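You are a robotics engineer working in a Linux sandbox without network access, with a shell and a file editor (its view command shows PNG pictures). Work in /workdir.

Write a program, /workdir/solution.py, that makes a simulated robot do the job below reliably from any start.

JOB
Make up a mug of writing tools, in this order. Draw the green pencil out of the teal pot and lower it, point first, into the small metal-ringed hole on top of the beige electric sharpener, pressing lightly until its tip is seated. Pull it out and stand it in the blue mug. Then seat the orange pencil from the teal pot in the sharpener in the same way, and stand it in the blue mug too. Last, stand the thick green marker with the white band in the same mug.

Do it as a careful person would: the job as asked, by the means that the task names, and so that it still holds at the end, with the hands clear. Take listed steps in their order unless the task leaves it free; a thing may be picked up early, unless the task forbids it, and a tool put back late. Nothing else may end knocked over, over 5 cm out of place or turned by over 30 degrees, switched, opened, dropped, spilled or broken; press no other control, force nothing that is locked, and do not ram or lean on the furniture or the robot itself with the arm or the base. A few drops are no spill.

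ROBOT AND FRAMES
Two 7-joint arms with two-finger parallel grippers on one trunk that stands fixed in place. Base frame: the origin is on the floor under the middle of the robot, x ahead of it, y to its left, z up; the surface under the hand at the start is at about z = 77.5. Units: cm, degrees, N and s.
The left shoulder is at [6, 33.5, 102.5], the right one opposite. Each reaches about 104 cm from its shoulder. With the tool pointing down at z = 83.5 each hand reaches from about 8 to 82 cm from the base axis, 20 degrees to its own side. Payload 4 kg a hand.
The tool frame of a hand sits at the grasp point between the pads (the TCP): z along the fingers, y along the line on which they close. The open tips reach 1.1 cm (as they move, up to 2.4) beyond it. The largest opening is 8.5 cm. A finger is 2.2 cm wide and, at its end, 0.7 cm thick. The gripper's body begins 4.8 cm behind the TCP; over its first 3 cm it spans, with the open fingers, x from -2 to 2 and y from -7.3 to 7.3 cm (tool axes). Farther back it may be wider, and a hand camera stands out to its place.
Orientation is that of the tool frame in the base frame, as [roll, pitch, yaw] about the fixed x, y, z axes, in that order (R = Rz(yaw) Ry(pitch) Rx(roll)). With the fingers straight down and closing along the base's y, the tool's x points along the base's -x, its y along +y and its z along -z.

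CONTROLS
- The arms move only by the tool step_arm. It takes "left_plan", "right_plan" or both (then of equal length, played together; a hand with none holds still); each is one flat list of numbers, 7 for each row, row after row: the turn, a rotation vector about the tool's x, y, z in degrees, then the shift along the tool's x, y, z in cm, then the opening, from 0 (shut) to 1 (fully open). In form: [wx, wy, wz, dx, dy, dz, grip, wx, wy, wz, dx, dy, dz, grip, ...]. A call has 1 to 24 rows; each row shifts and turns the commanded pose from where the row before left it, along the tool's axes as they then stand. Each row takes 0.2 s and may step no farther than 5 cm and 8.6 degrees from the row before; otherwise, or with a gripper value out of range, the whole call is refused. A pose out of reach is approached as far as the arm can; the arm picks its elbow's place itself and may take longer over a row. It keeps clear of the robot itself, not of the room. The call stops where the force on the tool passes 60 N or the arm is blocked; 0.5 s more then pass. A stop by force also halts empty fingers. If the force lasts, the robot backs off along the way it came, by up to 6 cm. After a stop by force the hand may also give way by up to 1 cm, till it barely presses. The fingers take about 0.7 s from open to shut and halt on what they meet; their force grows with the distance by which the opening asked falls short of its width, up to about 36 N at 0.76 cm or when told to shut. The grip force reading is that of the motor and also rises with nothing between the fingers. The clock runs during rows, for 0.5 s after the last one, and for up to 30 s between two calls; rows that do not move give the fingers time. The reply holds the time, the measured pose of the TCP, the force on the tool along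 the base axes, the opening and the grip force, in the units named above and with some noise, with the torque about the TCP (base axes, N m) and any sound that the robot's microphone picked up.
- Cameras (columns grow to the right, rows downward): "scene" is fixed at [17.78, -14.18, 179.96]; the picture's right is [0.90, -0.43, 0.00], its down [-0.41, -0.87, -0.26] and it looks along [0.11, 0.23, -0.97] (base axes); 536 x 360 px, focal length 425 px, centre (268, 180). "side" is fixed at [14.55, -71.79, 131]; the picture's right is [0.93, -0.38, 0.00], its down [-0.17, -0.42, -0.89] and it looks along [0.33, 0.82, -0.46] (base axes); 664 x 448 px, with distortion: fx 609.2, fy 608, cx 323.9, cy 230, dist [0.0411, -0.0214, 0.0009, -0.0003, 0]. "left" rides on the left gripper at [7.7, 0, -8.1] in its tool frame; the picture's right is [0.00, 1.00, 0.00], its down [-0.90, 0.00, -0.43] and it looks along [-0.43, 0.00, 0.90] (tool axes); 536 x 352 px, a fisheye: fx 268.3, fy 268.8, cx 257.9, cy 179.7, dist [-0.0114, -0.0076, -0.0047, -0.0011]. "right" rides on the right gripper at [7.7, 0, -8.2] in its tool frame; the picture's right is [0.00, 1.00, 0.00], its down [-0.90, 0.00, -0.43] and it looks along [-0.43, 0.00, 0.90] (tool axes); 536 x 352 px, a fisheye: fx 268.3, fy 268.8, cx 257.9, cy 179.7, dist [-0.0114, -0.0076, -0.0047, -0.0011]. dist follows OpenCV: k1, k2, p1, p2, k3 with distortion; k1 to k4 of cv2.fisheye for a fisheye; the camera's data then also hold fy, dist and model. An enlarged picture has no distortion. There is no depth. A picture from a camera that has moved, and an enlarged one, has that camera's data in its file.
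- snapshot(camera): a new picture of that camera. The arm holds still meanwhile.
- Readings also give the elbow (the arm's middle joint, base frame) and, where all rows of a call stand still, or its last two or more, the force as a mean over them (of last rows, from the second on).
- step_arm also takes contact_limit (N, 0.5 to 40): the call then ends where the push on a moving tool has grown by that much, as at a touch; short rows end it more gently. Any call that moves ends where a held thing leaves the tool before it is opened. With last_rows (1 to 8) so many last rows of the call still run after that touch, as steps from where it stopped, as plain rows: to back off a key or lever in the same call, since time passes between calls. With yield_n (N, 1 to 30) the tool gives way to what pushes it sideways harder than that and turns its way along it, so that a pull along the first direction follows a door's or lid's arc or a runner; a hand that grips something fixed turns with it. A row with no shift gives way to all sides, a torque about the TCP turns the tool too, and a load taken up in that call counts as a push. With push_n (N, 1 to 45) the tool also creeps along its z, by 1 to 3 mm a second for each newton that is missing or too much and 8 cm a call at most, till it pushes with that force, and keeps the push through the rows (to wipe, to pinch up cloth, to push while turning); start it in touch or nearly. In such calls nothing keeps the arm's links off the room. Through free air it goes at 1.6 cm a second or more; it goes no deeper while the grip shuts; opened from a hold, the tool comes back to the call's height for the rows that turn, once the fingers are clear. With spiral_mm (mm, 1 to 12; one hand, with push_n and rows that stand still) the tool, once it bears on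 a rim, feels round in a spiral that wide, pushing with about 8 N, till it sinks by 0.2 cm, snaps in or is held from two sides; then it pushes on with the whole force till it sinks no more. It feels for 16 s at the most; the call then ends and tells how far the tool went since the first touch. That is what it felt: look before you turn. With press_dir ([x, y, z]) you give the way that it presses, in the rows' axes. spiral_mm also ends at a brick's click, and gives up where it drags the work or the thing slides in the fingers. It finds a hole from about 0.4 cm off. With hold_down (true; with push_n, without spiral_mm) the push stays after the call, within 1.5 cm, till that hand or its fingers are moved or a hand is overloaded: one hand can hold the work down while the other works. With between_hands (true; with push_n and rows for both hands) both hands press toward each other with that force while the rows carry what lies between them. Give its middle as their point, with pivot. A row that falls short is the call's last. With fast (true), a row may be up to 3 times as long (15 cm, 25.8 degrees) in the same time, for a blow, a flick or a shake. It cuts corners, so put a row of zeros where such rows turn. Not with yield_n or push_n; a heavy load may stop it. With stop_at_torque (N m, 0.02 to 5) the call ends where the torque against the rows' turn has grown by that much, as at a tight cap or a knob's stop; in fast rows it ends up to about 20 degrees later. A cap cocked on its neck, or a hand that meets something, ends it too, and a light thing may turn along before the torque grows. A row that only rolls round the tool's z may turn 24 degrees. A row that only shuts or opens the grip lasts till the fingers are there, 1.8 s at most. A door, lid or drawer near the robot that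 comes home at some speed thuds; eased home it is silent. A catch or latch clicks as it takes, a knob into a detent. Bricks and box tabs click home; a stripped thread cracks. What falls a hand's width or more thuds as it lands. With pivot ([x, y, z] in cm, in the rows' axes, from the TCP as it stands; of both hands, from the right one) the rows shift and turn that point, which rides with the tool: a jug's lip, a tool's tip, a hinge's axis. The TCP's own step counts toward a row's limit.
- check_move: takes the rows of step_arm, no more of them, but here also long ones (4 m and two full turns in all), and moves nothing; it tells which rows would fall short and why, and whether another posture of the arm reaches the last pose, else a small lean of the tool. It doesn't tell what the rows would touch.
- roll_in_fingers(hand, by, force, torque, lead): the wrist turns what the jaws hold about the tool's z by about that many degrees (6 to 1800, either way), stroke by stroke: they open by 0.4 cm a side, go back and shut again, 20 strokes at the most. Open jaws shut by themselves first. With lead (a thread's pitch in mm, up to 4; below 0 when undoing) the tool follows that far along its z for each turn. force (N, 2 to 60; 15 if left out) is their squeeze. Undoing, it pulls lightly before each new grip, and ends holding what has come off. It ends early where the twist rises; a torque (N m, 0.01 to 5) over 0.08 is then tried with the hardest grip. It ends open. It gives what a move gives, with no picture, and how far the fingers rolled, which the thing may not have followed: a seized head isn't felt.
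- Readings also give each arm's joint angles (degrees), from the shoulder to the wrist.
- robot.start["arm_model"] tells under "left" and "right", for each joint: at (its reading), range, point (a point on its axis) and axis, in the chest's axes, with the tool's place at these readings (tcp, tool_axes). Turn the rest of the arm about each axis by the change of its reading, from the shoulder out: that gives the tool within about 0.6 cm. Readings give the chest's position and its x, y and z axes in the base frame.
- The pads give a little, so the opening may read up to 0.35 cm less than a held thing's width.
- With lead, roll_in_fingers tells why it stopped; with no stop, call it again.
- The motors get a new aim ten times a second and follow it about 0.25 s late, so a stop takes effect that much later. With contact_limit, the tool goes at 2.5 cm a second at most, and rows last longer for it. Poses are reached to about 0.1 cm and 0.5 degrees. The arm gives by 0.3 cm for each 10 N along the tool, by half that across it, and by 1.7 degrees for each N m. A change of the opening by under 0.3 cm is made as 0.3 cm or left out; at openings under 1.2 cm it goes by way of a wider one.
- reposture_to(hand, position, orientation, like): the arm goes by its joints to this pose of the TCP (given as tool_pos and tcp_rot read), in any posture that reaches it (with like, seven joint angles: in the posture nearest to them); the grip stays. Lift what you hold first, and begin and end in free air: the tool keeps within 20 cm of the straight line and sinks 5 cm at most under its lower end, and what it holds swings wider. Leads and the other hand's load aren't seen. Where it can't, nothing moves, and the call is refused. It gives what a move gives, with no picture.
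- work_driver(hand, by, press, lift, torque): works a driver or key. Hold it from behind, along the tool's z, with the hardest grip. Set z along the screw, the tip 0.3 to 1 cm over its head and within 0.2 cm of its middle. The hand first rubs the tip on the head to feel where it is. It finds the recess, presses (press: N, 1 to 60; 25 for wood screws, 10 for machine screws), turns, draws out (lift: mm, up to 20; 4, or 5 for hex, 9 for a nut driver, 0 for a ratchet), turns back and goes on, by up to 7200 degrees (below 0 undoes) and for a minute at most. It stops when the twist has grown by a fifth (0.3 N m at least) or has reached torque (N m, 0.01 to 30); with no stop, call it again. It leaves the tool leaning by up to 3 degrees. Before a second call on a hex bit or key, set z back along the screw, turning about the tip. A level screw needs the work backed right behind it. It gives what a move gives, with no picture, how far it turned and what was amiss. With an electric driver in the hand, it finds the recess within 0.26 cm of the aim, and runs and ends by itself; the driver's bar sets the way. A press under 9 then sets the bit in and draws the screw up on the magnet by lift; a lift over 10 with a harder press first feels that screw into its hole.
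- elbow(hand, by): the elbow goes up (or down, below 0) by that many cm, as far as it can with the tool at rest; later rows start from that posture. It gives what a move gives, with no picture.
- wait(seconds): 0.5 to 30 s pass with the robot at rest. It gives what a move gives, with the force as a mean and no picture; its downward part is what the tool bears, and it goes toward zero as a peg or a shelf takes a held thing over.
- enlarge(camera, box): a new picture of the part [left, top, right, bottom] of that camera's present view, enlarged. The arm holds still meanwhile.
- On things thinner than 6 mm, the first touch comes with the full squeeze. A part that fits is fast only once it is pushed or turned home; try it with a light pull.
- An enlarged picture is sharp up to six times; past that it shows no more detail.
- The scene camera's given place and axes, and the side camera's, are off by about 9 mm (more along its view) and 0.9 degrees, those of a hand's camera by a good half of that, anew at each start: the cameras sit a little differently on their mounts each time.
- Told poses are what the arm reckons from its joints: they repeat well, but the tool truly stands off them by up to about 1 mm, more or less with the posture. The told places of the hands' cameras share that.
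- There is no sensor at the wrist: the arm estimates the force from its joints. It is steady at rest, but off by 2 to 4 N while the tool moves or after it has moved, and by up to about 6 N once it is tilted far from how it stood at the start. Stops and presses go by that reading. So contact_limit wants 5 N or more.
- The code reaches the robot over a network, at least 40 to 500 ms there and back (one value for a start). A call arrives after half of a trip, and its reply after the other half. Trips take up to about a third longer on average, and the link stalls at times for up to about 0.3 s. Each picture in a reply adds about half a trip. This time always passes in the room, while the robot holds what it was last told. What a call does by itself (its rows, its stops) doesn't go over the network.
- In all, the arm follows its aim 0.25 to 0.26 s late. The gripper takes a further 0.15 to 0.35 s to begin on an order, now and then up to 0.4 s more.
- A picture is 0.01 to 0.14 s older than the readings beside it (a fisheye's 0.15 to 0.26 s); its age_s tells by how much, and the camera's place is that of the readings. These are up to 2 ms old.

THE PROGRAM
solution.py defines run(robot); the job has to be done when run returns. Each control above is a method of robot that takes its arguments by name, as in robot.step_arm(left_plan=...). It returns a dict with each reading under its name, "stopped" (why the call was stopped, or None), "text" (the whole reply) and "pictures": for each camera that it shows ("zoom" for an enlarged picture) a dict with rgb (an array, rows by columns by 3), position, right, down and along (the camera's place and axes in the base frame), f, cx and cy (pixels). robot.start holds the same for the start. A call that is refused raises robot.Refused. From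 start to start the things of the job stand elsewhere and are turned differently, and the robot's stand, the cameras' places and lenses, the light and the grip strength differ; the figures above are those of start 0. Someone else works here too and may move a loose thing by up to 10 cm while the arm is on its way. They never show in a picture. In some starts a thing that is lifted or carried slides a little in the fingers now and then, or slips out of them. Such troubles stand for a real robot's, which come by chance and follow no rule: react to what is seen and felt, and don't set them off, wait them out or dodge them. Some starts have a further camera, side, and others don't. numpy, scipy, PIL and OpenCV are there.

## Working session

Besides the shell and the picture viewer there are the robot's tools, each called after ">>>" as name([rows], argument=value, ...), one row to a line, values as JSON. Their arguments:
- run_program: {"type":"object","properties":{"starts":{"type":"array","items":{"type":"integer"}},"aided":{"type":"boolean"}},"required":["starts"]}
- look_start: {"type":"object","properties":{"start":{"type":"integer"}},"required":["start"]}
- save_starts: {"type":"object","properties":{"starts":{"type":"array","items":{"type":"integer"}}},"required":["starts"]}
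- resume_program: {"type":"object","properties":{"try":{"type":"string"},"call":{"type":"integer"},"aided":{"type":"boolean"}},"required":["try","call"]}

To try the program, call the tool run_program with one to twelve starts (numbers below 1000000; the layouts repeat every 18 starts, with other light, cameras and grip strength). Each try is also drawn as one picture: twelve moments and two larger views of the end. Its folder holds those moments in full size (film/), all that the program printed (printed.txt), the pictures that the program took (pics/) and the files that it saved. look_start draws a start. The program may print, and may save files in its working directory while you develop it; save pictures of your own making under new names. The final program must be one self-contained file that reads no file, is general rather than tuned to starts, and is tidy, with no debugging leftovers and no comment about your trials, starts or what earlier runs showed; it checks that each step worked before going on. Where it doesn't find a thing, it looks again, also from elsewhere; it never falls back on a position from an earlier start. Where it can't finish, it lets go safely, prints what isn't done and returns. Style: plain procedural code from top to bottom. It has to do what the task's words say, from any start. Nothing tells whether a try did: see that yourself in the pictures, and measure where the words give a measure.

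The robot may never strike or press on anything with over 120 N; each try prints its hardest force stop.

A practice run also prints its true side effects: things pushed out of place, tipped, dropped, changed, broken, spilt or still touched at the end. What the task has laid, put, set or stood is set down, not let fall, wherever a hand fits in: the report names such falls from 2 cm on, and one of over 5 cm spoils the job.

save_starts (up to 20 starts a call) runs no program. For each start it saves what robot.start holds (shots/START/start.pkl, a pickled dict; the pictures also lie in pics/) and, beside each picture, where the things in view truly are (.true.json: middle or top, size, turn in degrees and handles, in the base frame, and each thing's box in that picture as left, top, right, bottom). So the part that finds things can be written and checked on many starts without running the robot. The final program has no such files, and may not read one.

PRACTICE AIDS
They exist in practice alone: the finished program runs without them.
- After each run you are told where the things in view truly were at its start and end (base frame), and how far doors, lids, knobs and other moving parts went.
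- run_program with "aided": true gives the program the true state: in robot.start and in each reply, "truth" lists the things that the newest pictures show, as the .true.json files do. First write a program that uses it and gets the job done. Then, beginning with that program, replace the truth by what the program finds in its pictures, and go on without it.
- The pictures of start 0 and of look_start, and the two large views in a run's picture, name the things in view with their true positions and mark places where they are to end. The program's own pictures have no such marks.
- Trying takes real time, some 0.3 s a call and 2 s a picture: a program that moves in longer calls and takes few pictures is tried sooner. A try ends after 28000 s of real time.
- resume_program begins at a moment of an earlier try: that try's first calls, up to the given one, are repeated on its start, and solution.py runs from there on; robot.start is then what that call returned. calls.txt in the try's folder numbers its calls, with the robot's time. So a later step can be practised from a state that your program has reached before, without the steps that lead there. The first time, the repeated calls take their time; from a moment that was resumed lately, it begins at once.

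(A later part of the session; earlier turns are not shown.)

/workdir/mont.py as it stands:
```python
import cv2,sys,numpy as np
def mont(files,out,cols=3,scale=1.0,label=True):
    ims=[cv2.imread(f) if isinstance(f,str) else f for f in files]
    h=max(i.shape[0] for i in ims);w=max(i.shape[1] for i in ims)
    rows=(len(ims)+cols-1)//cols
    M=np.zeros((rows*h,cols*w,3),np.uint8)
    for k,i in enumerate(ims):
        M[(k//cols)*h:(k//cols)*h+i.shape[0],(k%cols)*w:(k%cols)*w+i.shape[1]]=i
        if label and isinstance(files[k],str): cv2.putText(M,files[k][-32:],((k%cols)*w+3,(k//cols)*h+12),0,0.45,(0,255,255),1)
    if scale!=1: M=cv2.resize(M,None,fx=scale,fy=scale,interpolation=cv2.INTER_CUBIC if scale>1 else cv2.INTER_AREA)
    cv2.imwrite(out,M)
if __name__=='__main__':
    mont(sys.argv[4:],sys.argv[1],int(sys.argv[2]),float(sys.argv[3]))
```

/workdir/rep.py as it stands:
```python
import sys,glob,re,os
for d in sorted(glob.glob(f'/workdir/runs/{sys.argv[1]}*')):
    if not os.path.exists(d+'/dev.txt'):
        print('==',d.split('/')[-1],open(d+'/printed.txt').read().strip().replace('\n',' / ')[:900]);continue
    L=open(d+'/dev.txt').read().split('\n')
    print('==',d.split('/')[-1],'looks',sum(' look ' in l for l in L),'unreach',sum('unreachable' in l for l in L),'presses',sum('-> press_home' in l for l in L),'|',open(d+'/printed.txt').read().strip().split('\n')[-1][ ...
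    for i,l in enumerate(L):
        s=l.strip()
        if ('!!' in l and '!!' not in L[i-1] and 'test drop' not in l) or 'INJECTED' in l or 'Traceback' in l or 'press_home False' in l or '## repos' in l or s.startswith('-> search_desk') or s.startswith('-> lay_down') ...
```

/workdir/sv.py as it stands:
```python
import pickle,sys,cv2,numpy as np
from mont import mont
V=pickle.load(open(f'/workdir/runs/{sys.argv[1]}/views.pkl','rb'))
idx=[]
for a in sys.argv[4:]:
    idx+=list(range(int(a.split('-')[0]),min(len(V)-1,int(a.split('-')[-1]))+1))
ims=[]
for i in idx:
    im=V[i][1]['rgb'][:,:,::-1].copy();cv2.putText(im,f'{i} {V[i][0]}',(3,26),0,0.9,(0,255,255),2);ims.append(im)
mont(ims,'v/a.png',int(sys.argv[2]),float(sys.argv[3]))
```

```bash
cd /workdir && python3 rep.py 009 | cut -c1-150 | head -120
```

```text
== 009_start3 looks 570 unreach 55 presses 1 | Not done: the marker is not in the mug.
   78 INJECTED DROP green pencil [ 43.7   -8.76 113.12]
   126 -> search_desk [[48.38 -8.45 77.88] [ 1.   -0.05  0.  ]]
   143 -> take_lying False
   150 -> lay_down [47.13 -5.59 77.87]
   168 -> search_desk [[51.04  2.47 77.66] [-0.43 -0.9   0.01]]
   185 -> take_lying True
   190 INJECTED DROP green pencil [ 47.89  -9.79 100.97]
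   240 -> search_desk [[55.76 -1.6  77.67] [-0.71 -0.71  0.  ]]
   257 -> take_lying False
   264 -> lay_down [50.07 -5.48 77.93]
   287 -> search_desk [[54.19  2.3  77.68] [-0.46 -0.89  0.01]]
   304 -> take_lying True
   427 INJECTED DROP orange pencil [ 41.38  -1.35 112.98]
   479 -> search_desk [[46.68  2.36 77.57] [0.86 0.51 0.09]]
   496 -> take_lying False
   503 -> lay_down [46.98 18.53 78.12]
   526 -> search_desk [[48.26 27.17 77.62] [-0.14 -0.99  0.02]]
   543 -> take_lying True
   547 INJECTED DROP orange pencil [ 57.35   2.55 106.09]
   674 -> search_desk [[64.03  3.14 76.81] [0.98 0.19 0.02]]
   680 !! take_lying Setback('the right hand fell short')
   685 !! inspect Setback('the right hand fell short')
   812 -> search_desk [[65.69  5.23 69.12] [0.87 0.05 0.49]]
   821 !! look_again Setback('the orange pencil is not where it was')
   1111 -> search_desk [[65.89  5.33 68.73] [0.85 0.04 0.53]]
   1121 !! look_again Setback('the orange pencil is not where it was')
   1438 -> search_desk [[66.1   5.49 68.34] [0.84 0.03 0.54]]
   1448 !! look_again Setback('the orange pencil is not where it was')
   1589 -> search_desk [[66.06  5.25 68.49] [0.84 0.05 0.54]]
   1596 !! take_lying Setback('stopped in row 16 (right hand): the force on the tool passed its limit at 60 N (the readings are from after the stop); 
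   1738 -> search_desk [[65.38  5.02 69.58] [0.87 0.06 0.49]]
   1748 !! look_again Setback('the orange pencil is not where it was')
   1891 -> search_desk [[66.3   5.68 68.06] [0.82 0.02 0.58]]
   1901 !! look_again Setback('the orange pencil is not where it was')
   2257 !! locate NotFound('the orange pencil is not to be seen')
   2611 !! locate NotFound('the orange pencil is not to be seen')
== 009_start4 looks 197 unreach 9 presses 1 | Not done: the marker is not in the mug.
   75 INJECTED DROP green pencil [ 52.15  -7.43 113.12]
   124 -> search_desk [[56.52 -5.27 77.88] [0.5  0.87 0.  ]]
   133 !! look_again Setback('the green pencil is not where it was')
   183 -> search_desk [[56.52 -5.27 77.88] [0.5  0.87 0.  ]]
   192 !! look_again Setback('the green pencil is not where it was')
   245 -> search_desk [[56.52 -5.27 77.88] [0.5  0.87 0.  ]]
   262 -> take_lying False
   268 -> lay_down [49.97 -5.5  77.94]
   287 -> search_desk [[54.21  2.54 77.67] [-0.47 -0.89  0.01]]
   304 -> take_lying True
   378 INJECTED DROP green pencil [ 56.75   0.77 110.92]
   424 -> search_desk [[52.55  5.91 77.88] [-0.41  0.91  0.  ]]
   442 !! close_on Setback('the fingers missed the green pencil')
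   491 -> search_desk [[52.75  6.11 77.88] [-0.41  0.91  0.  ]]
   508 -> take_lying False
   520 ## reposture_to [  16    8  -10   80  -19   78 -124] [11.6, -32.0, 144.21] [41.98, -5.06, 117.53] t 635.9 None
   525 -> lay_down [47.02 -5.31 77.9 ]
   543 -> search_desk [[51.06  2.74 77.66] [-0.43 -0.9   0.  ]]
   560 -> take_lying True
   564 INJECTED DROP green pencil [ 44.91  -9.64 100.58]
   613 -> search_desk [[50.46  0.18 77.78] [-0.49 -0.87 -0.  ]]
   632 !! close_on Setback('the fingers missed the green pencil')
   682 -> search_desk [[46.96  0.59 77.79] [-0.45 -0.89 -0.  ]]
   701 !! close_on Setback('the fingers missed the green pencil')
   750 -> search_desk [[46.96  0.58 77.78] [-0.45 -0.89 -0.  ]]
   762 !! take_lying Setback("stopped in row 4 (right hand): the force on the tool changed by as much as was asked; the commanded pose now lies on the
   810 -> search_desk [[46.96  0.59 77.74] [-0.45 -0.89 -0.  ]]
   828 -> take_lying False
   835 -> lay_down [49.97 -5.48 77.89]
   858 -> search_desk [[54.13  2.45 77.69] [-0.46 -0.89  0.01]]
   875 -> take_lying True
   879 INJECTED DROP green pencil [ 39.72   4.99 110.26]
   925 -> search_desk [[38.08  8.92 77.88] [-1.  0.  0.]]
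   934 !! look_again Setback('the green pencil is not where it was')
   985 -> search_desk [[38.08  8.92 77.88] [-1.  0.  0.]]
   994 !! look_again Setback('the green pencil is not where it was')
   1048 -> search_desk [[38.08  8.92 77.88] [-1.  0.  0.]]
   1057 !! look_again Setback('the green pencil is not where it was')
== 009_start6 looks 143 unreach 16 presses 2 | Both pencils were seated in the sharpener, and all three things stand 
   85 INJECTED DROP green pencil [ 40.98  -8.78 112.97]
   132 -> search_desk [[ 45.77 -10.15  77.14] [ 0.87 -0.5   0.04]]
   149 -> take_lying False
   158 -> lay_down [49.99 -5.12 77.85]
   179 -> search_desk [[54.02  2.76 77.84] [-0.45 -0.89  0.  ]]
   196 -> take_lying True
   254 INJECTED DROP green pencil [ 50.72  21.49 110.64]
   299 -> search_desk [[48.38 27.01 77.88] [0.5  0.87 0.  ]]
   320 -> take_lying False
   331 ## reposture_to [  15    8  -11   79  -19   78 -124] [11.78, -32.01, 144.19] [41.97, -4.91, 117.58] t 355.3 None
   336 -> lay_down [46.99 -5.06 78.03]
   354 -> search_desk [[51.09  3.49 77.81] [-0.43 -0.9   0.  ]]
   371 -> take_lying True
   375 INJECTED DROP green pencil [ 43.     8.18 103.79]
   435 -> search_desk [[44.28 17.09 77.8 ] [ 0.6 -0.8  0. ]]
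   452 -> take_lying False
   461 -> lay_down [50.04 -4.98 77.88]
   484 -> search_desk [[54.13  3.09 77.85] [-0.45 -0.89  0.  ]]
   501 -> take_lying True
   505 INJECTED DROP green pencil [ 45.73   2.28 102.24]
   554 -> search_desk [[45.92 13.68 78.22] [ 0.25 -0.97 -0.04]]
   571 -> take_lying True
   750 -> search_desk [[34.07 -8.56 78.25] [-0. -1.  0.]]
   768 -> take_lying True
```

```bash
cd /workdir && sed -n 98,134p runs/009_start4/dev.txt | cut -c1-170; sed -n 425,443p runs/009_start4/dev.txt | cut -c1-170;  sed -n 614,633p runs/009_start4/dev.txt | cut -c1-170; sed -n 683,702p runs/009_start4/dev.txt | cut -c1-170; sed -n 905,935p runs/009_start4/dev.txt | cut -c1-170
```

```text
       mv r 6 [ 39.73   0.29 105.78] az111 t14 [ 47  20  16  82 -19  77 -97] w 8.53 t 121.7 
       look 20 right
       -> find_cup [[36.9   7.56 87.  ] 0.83]
       mv r 6 [ 45.82   3.47 104.51] az155 t22 [ 34  42   5  50 -22 101 -57] w 8.53 t 125.8 
       look 21 right
       -> find_cup [[36.9   7.63 87.  ] 0.88]
     -> inspect [[view view view] [[34.75 -0.45 94.99] [40.01 -2.23 94.96]]]
        pencils [36.88  7.58 87.  ] []
     -> find_pencil None
     search_desk green pencil [56.92 -7.05 98.41]
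       mv r 13 [ 55.12 -11.18 111.72] az-112 t10 [  37   41   31   36  -12  112 -129] w 8.53 t 131.1 
       look 22 right
       -> find_lying [[61.12  2.55 77.88] [0.5  0.87 0.  ]]
       ## elbow [  36   41   28   36  -11  112 -130] [28.7, -16.9, 133.98] [55.12, -11.18, 111.71] t 135.1 None
       mv r 5 [ 61.39  -3.59 103.94] az156 t0 [  33   49   20   33  -16  100 -109] w 8.53 t 137.1 
       look 23 right
       -> find_lying [[60.92  2.35 77.88] [0.5  0.87 0.  ]]
       mv r 7 [ 49.95  -9.89 104.02] az48 t22 [  44   14   28   98  -22   53 -139] w 8.53 t 141.6 
       look 24 right
       ## elbow [  44   14   28   98  -22   53 -139] [13.81, -26.3, 143.28] [50.03, -9.86, 104.02] t 144.3 None
       mv r 7 [ 59.7   -7.54 107.17] az80 t5 [  32   40   22   46  -18   94 -114] w 8.53 t 146.8 
       look 25 right
       mv r 4 [ 63.23 -13.88 104.02] az99 t22 [ 12  42  12  51 -30  90 -84] w 8.53 t 150.4 
       look 26 right
       -> find_pencil None
       -> measure_pencil_near None
     -> search_desk [[56.52 -5.27 77.88] [0.5  0.87 0.  ]]
   -> locate [None [[56.52 -5.27 77.88] [0.5  0.87 0.  ]]]
   take_lying green pencil [[56.52 -5.27 77.88] [0.5  0.87 0.  ]]
     -> lying_grips <60>
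     mv r 2 [ 63.22 -13.85 104.03] az98 t22 [ 12  42  12  51 -30  90 -84] w 3.41 t 153.9 
     mv r 14 [57.68 -3.07 86.03] az150 t0 [  42   50   25   68  -21   67 -137] w 3.41 t 157.8 
     look_again green pencil [[56.52 -5.27 77.88] [0.5  0.87 0.  ]]
       look 27 right
       -> find_lying [[61.52  3.35 77.88] [0.54 0.84 0.  ]]
       !! look_again Setback('the green pencil is not where it was')
     !! take_lying Setback('the green pencil is not where it was')
   -> locate [None [[52.55  5.91 77.88] [-0.41  0.91  0.  ]]]
   take_lying green pencil [[52.55  5.91 77.88] [-0.41  0.91  0.  ]]
     -> lying_grips <51>
     mv r 2 [ 55.29  -1.17 104.08] az113 t22 [ 14  40 -16  55 -12  85 -93] w 3.35 t 513.4 
     mv r 15 [46.63 19.18 86.01] az-21 t0 [  36   67  -56   45   50   85 -139] w 3.35 t 519.9 
     look_again green pencil [[52.55  5.91 77.88] [-0.41  0.91  0.  ]]
       look 81 right
       -> find_lying [[48.97 14.15 77.88] [-0.41  0.91  0.  ]]
     -> look_again [[52.55  6.11 77.88] [-0.41  0.91  0.  ]]
     mv r 10 [46.67 19.41 81.09] az-21 t0 [  36   70  -54   48   51   80 -140] w 3.35 t 524.7 
     mv r 6 [46.64 19.4  80.08] az-21 t0 [  36   71  -54   48   51   78 -140] w 3.35 t 526.7 
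     close_on green pencil [[52.55  6.11 77.88] [-0.41  0.91  0.  ]] [0.00 17.60]
       mv r 2 [46.64 19.53 80.55] az24 t0 [  36   70  -54   48   51   79 -140] w 0.0 t 528.5 
       look 82 right
       -> seen_aside [0.02 view [[50.84 10.17 77.88] [48.28 15.93 77.88]]]
       mv r 2 [46.63 19.53 80.56] az24 t0 [  36   70  -54   48   51   79 -140] w 3.41 t 532.4 
       mv r 7 [46.68 19.37 87.14] az132 t0 [  37   66  -54   44   47   85 -137] w 3.41 t 534.7 
       !! close_on Setback('the fingers missed the green pencil')
     !! take_lying Setback('the fingers missed the green pencil')
   -> locate [None [[50.46  0.18 77.78] [-0.49 -0.87 -0.  ]]]
   take_lying green pencil [[50.46  0.18 77.78] [-0.49 -0.87 -0.  ]]
     -> lying_grips <43>
     mv r 2 [ 56.14 -20.44 104.03] az128 t22 [  16   39   28   58  147 -102  134] w 3.33 t 768.6 
     ## elbow [  11   38   17   57  153 -100  130] [31.9, -28.39, 135.3] [56.15, -20.42, 104.04] t 770.1 None
     mv r 39 [ 44.33 -10.77  86.16] az61 t45 [ 30  33  32 138  72 -55 -24] w 3.33 t 779.9 
     look_again green pencil [[50.46  0.18 77.78] [-0.49 -0.87 -0.  ]]
       look 114 right
       -> find_lying [[46.16 -7.5  77.88] [-0.5  -0.87  0.  ]]
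     -> look_again [[50.56  0.12 77.88] [-0.5  -0.87  0.  ]]
     mv r 11 [ 44.39 -10.47  80.98] az60 t45 [ 29  44  30 140  62 -62 -14] w 3.33 t 785.0 
     mv r 6 [ 44.39 -10.6   79.99] az60 t45 [ 29  46  30 140  61 -64 -12] w 3.33 t 787.1 
     close_on green pencil [[50.56  0.12 77.88] [-0.5  -0.87  0.  ]] [0.00 17.60]
       mv r 2 [ 44.42 -10.5   80.  ] az60 t45 [ 29  46  30 140  61 -63 -13] w 0.0 t 788.8 
       look 115 right
       -> seen_aside [inf view None]
       mv r 2 [ 44.42 -10.5   79.99] az60 t45 [ 29  46  30 140  61 -63 -13] w 3.41 t 792.2 
       mv r 7 [ 42.96 -13.03  85.83] az60 t45 [ 26  33  33 142  73 -58 -20] w 3.41 t 794.5 
       !! close_on Setback('the fingers missed the green pencil')
     !! take_lying Setback('the fingers missed the green pencil')
   -> locate [None [[46.96  0.59 77.79] [-0.45 -0.89 -0.  ]]]
   take_lying green pencil [[46.96  0.59 77.79] [-0.45 -0.89 -0.  ]]
     -> lying_grips <13>
     mv r 2 [ 53.47 -19.8  103.97] az130 t22 [  21   37   34   64  146 -101  139] w 3.33 t 862.4 
     ## elbow [ 16  35  23  64 151 -99 135] [29.8, -26.69, 136.58] [53.5, -19.84, 104.02] t 863.9 None
     mv r 16 [ 39.71 -13.7   86.22] az64 t30 [ 13  20   2 136  99 -24 128] w 3.33 t 868.3 
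     look_again green pencil [[46.96  0.59 77.79] [-0.45 -0.89 -0.  ]]
       look 127 right
       -> find_lying [[43.02 -7.08 77.88] [-0.45 -0.89  0.  ]]
     -> look_again [[47.01  0.76 77.88] [-0.45 -0.89  0.  ]]
     mv r 11 [ 39.67 -13.52  81.27] az64 t30 [ 14  30   3 138  73 -26 156] w 3.33 t 873.2 
     mv r 6 [ 39.7  -13.46  80.28] az63 t30 [ 15  32   5 139  69 -28 160] w 3.33 t 875.1 
     close_on green pencil [[47.01  0.76 77.88] [-0.45 -0.89  0.  ]] [0.00 17.60]
       mv r 2 [ 39.7  -13.46  80.73] az63 t30 [ 15  31   4 139  70 -27 159] w 0.0 t 877.1 
       look 128 right
       -> seen_aside [inf view None]
       mv r 2 [ 39.67 -13.45  80.75] az63 t30 [ 15  31   4 139  70 -27 159] w 3.41 t 880.7 
       mv r 7 [ 38.81 -15.27  86.84] az63 t30 [ 10  18   2 138 101 -25 128] w 3.41 t 882.9 
       !! close_on Setback('the fingers missed the green pencil')
     !! take_lying Setback('the fingers missed the green pencil')
       look 166 right
       -> find_cup [[36.93  7.59 87.  ] 0.88]
     -> inspect [[view view view] [[34.69 -0.45 95.02] [40.11 -2.47 94.94]]]
        pencils [36.89  7.59 87.  ] []
     -> find_pencil None
     search_desk green pencil [39.28  8.52 98.37]
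       mv r 10 [ 39.33   3.99 111.72] az-88 t10 [  57   32   11   50    1  105 -136] w 8.53 t 1160.6 
       look 167 right
       -> find_lying [[26.68  9.32 77.88] [0.99 0.1  0.  ]]
       mv r 5 [ 27.99   7.33 104.07] az-55 t10 [  68   25    2   76    8   84 -124] w 8.53 t 1164.9 
       look 168 right
       -> find_lying [[29.28  8.92 77.88] [-1.  0.  0.]]
       mv r 9 [ 25.23  -6.94 103.95] az75 t22 [  57  -11   12  122  -12   50 -143] w 8.53 t 1169.8 
       look 169 right
       mv r 7 [ 31.26   3.58 108.44] az-71 t5 [  62   20    6   74    2   88 -125] w 8.53 t 1173.9 
       look 170 right
       mv r 7 [ 44.27   2.24 104.08] az156 t22 [ 29  39  -5  56 -15  97 -58] w 8.53 t 1178.0 
       look 171 right
       -> find_pencil None
       -> measure_pencil_near None
     -> search_desk [[38.08  8.92 77.88] [-1.  0.  0.]]
   -> locate [None [[38.08  8.92 77.88] [-1.  0.  0.]]]
   take_lying green pencil [[38.08  8.92 77.88] [-1.  0.  0.]]
     -> lying_grips <17>
     mv r 2 [ 44.26   2.2  104.05] az156 t22 [ 30  39  -5  56 -15  97 -58] w 3.33 t 1181.5 
     mv r 15 [25.67  8.92 86.15] az-0 t45 [  93   39    0  111   62   54 -142] w 3.33 t 1185.6 
     look_again green pencil [[38.08  8.92 77.88] [-1.  0.  0.]]
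       look 172 right
       -> find_lying [[29.28  7.32 77.88] [-0.98  0.21  0.  ]]
       !! look_again Setback('the green pencil is not where it was')
     !! take_lying Setback('the green pencil is not where it was')
```

```bash
cd /workdir && python3 sv.py 009_start4 4 0.6 23-27 81-82 114-115 168-172 
```

```text
(no output)
```

View /workdir/v/a.png

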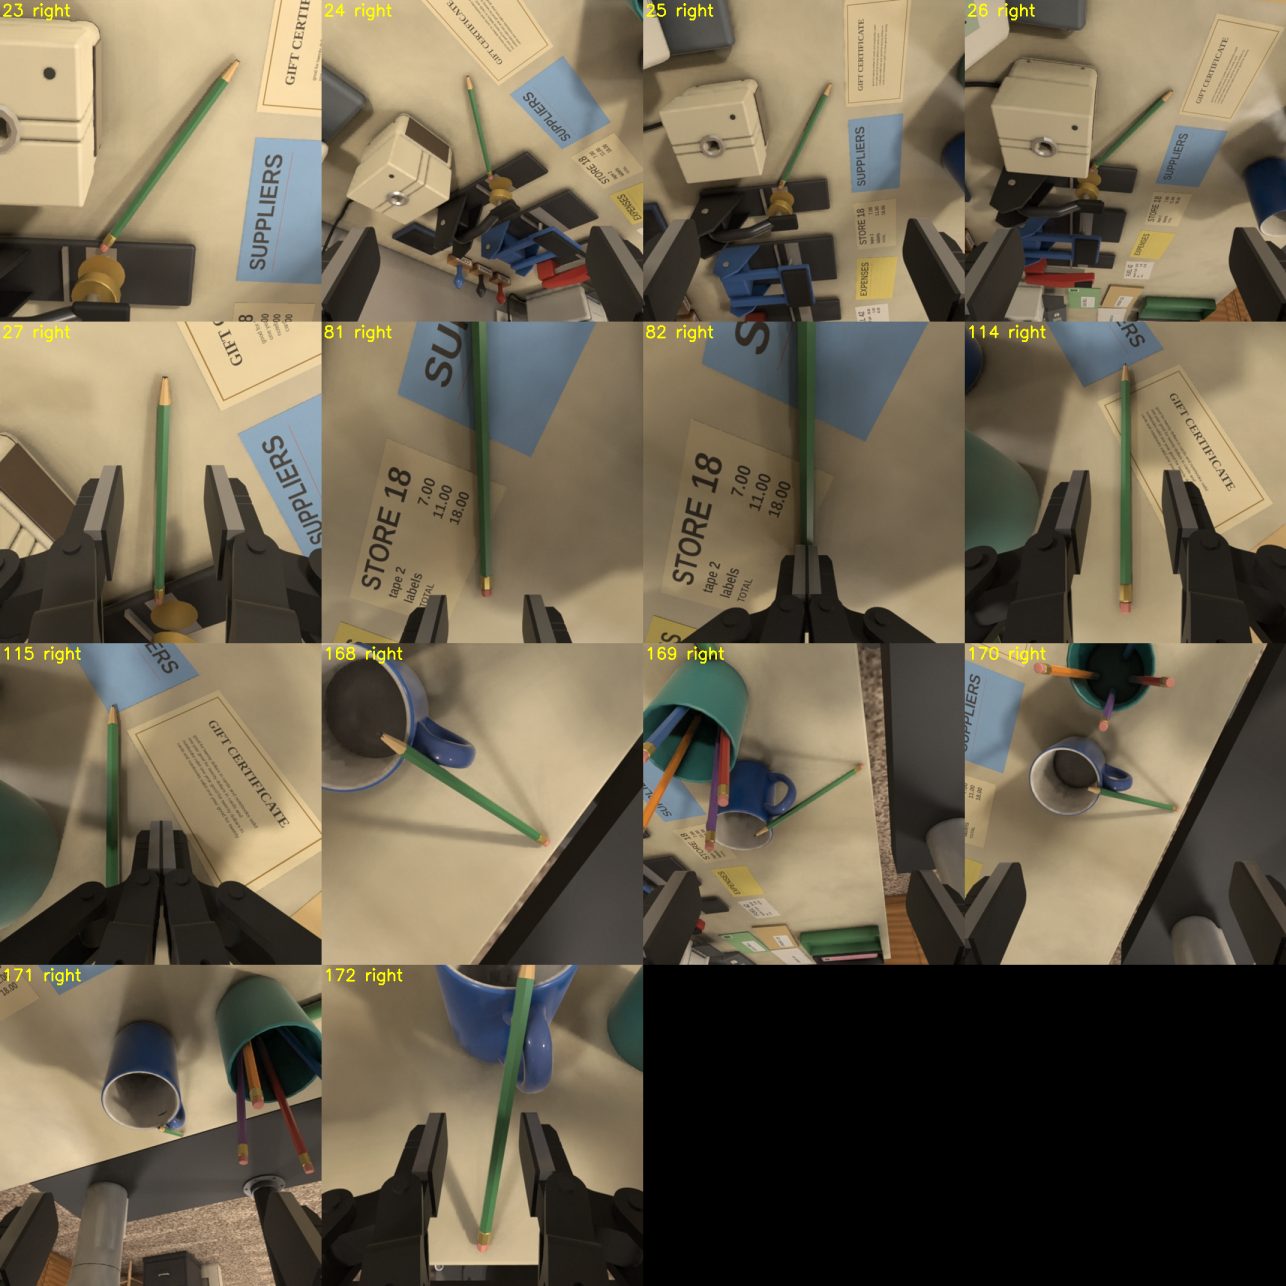

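```bash
cd /workdir && sed -n 664,690p runs/009_start3/dev.txt | cut -c1-170; sed -n 1589,1597p runs/009_start3/dev.txt | cut -c1-170; grep -n " look " runs/009_start3/dev.txt | awk -F: '$1>590 && $1<680' | tr -s ' ' | tr '\n' ' '
```

```text
       -> find_pencil None
       -> measure_pencil_near None
       mv r 8 [ 55.39   1.69 104.  ] az54 t22 [ 45  28  24  77 156 -60  38] w 8.53 t 737.4 
       look 124 right
       mv r 4 [ 61.21   1.6  104.95] az75 t15 [ 34  42  19  47 155 -84  54] w 8.53 t 740.0 
       look 125 right
       mv r 2 [ 63.31  -1.32 104.07] az84 t22 [ 26  42  14  50 150 -81  71] w 8.53 t 742.3 
       look 126 right
       -> find_pencil [[64.03  3.14 76.81] [0.98 0.19 0.02]]
       -> measure_pencil_near [[64.03  3.14 76.81] [0.98 0.19 0.02]]
     -> search_desk [[64.03  3.14 76.81] [0.98 0.19 0.02]]
   -> locate [None [[64.03  3.14 76.81] [0.98 0.19 0.02]]]
   take_lying orange pencil [[64.03  3.14 76.81] [0.98 0.19 0.02]]
     -> lying_grips <60>
     mv r 2 [ 63.31  -1.32 104.08] az84 t22 [ 26  42  14  50 150 -81  71] w 3.31 t 745.3 
     mv r 15 [66.83  4.08 89.38] az10 t28 [ 57  51  42  73 149 -40  -5] w 3.46 t 748.9 
     !! take_lying Setback('the right hand fell short')
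   locate orange pencil [pot mug] [54.94  8.3  98.37]
     inspect pot 0
       ## elbow [ 51  48  28  73 166 -38 -16] [26.42, -8.9, 130.3] [66.82, 4.11, 89.36] t 750.3 None
       mv r 19 [ 30.91 -14.37 103.03] az63 t21 [ 62 -13  31 124 174 -50  30] w 3.31 t 755.0 
       !! inspect Setback('the right hand fell short')
     !! locate Setback('the right hand fell short')
   locate orange pencil [pot mug] [54.94  8.3  98.37]
     inspect pot 0
       ## elbow [ 62 -13  31 124 174 -50  30] [2.21, -41.58, 143.5] [30.91, -14.33, 103.02] t 755.8 None
       mv r 2 [ 30.72 -13.56 105.16] az58 t22 [ 55 -14  21 121 176 -52  26] w 3.31 t 756.9 
     -> search_desk [[66.06  5.25 68.49] [0.84 0.05 0.54]]
   -> locate [None [[66.06  5.25 68.49] [0.84 0.05 0.54]]]
   take_lying orange pencil [[66.06  5.25 68.49] [0.84 0.05 0.54]]
     -> lying_grips <60>
     mv r 2 [ 63.41  -1.38 104.05] az84 t22 [-152  -44 -152   49  140  -85   78] w 3.35 t 1888.7 
     ## elbow [-156  -43 -162   49  147  -83   75] [31.5, -19.58, 133.2] [63.42, -1.39, 104.05] t 1890.0 None
     mv r 16 [75.69  5.69 86.26] az2 t32 [-129  -66 -128   51  140  -47  -12] w 3.35 t 1894.1 stopped in row 16 (right hand): the force on the tool passed its limit at 60
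     !! take_lying Setback('stopped in row 16 (right hand): the force on the tool passed its limit at 60 N (the readings are from after the stop); the commanded pose is n
   locate orange pencil [pot mug] [54.94  8.3  98.37]
591: look 103 right 595: look 104 right 598: look 105 right 602: look 106 right 606: look 107 right 610: look 108 right 614: look 109 right 618: look 110 right 622: look 111 right 626: look 112 right 630: look 113 right 633: look 114 right 637: look 115 right 640: look 116 right 644: look 117 right 647: look 118 right 651: look 119 right 655: look 120 right 659: look 121 right 661: look 122 right 663: look 123 right 667: look 124 right 669: look 125 right 671: look 126 right 
```

```bash
cd /workdir && python3 sv.py 009_start3 3 0.8 121-126; awk '/mv r/{ if (match($0,/\[[ -]*[0-9-]+ +[0-9-]+ +[0-9-]+ +[0-9-]+ +[0-9-]+ +-[0-9]+ +[0-9-]+\]/)) {print NR; exit} }' runs/009_start3/dev.txt;  awk '/mv r/{ if (match($0,/\[[ -]*[0-9-]+ +[0-9-]+ +[0-9-]+ +[0-9-]+ +[0-9-]+ +-[0-9]+ +[0-9-]+\]/)) {print NR; exit} }' runs/009_start4/dev.txt
```

```text
173
292
```

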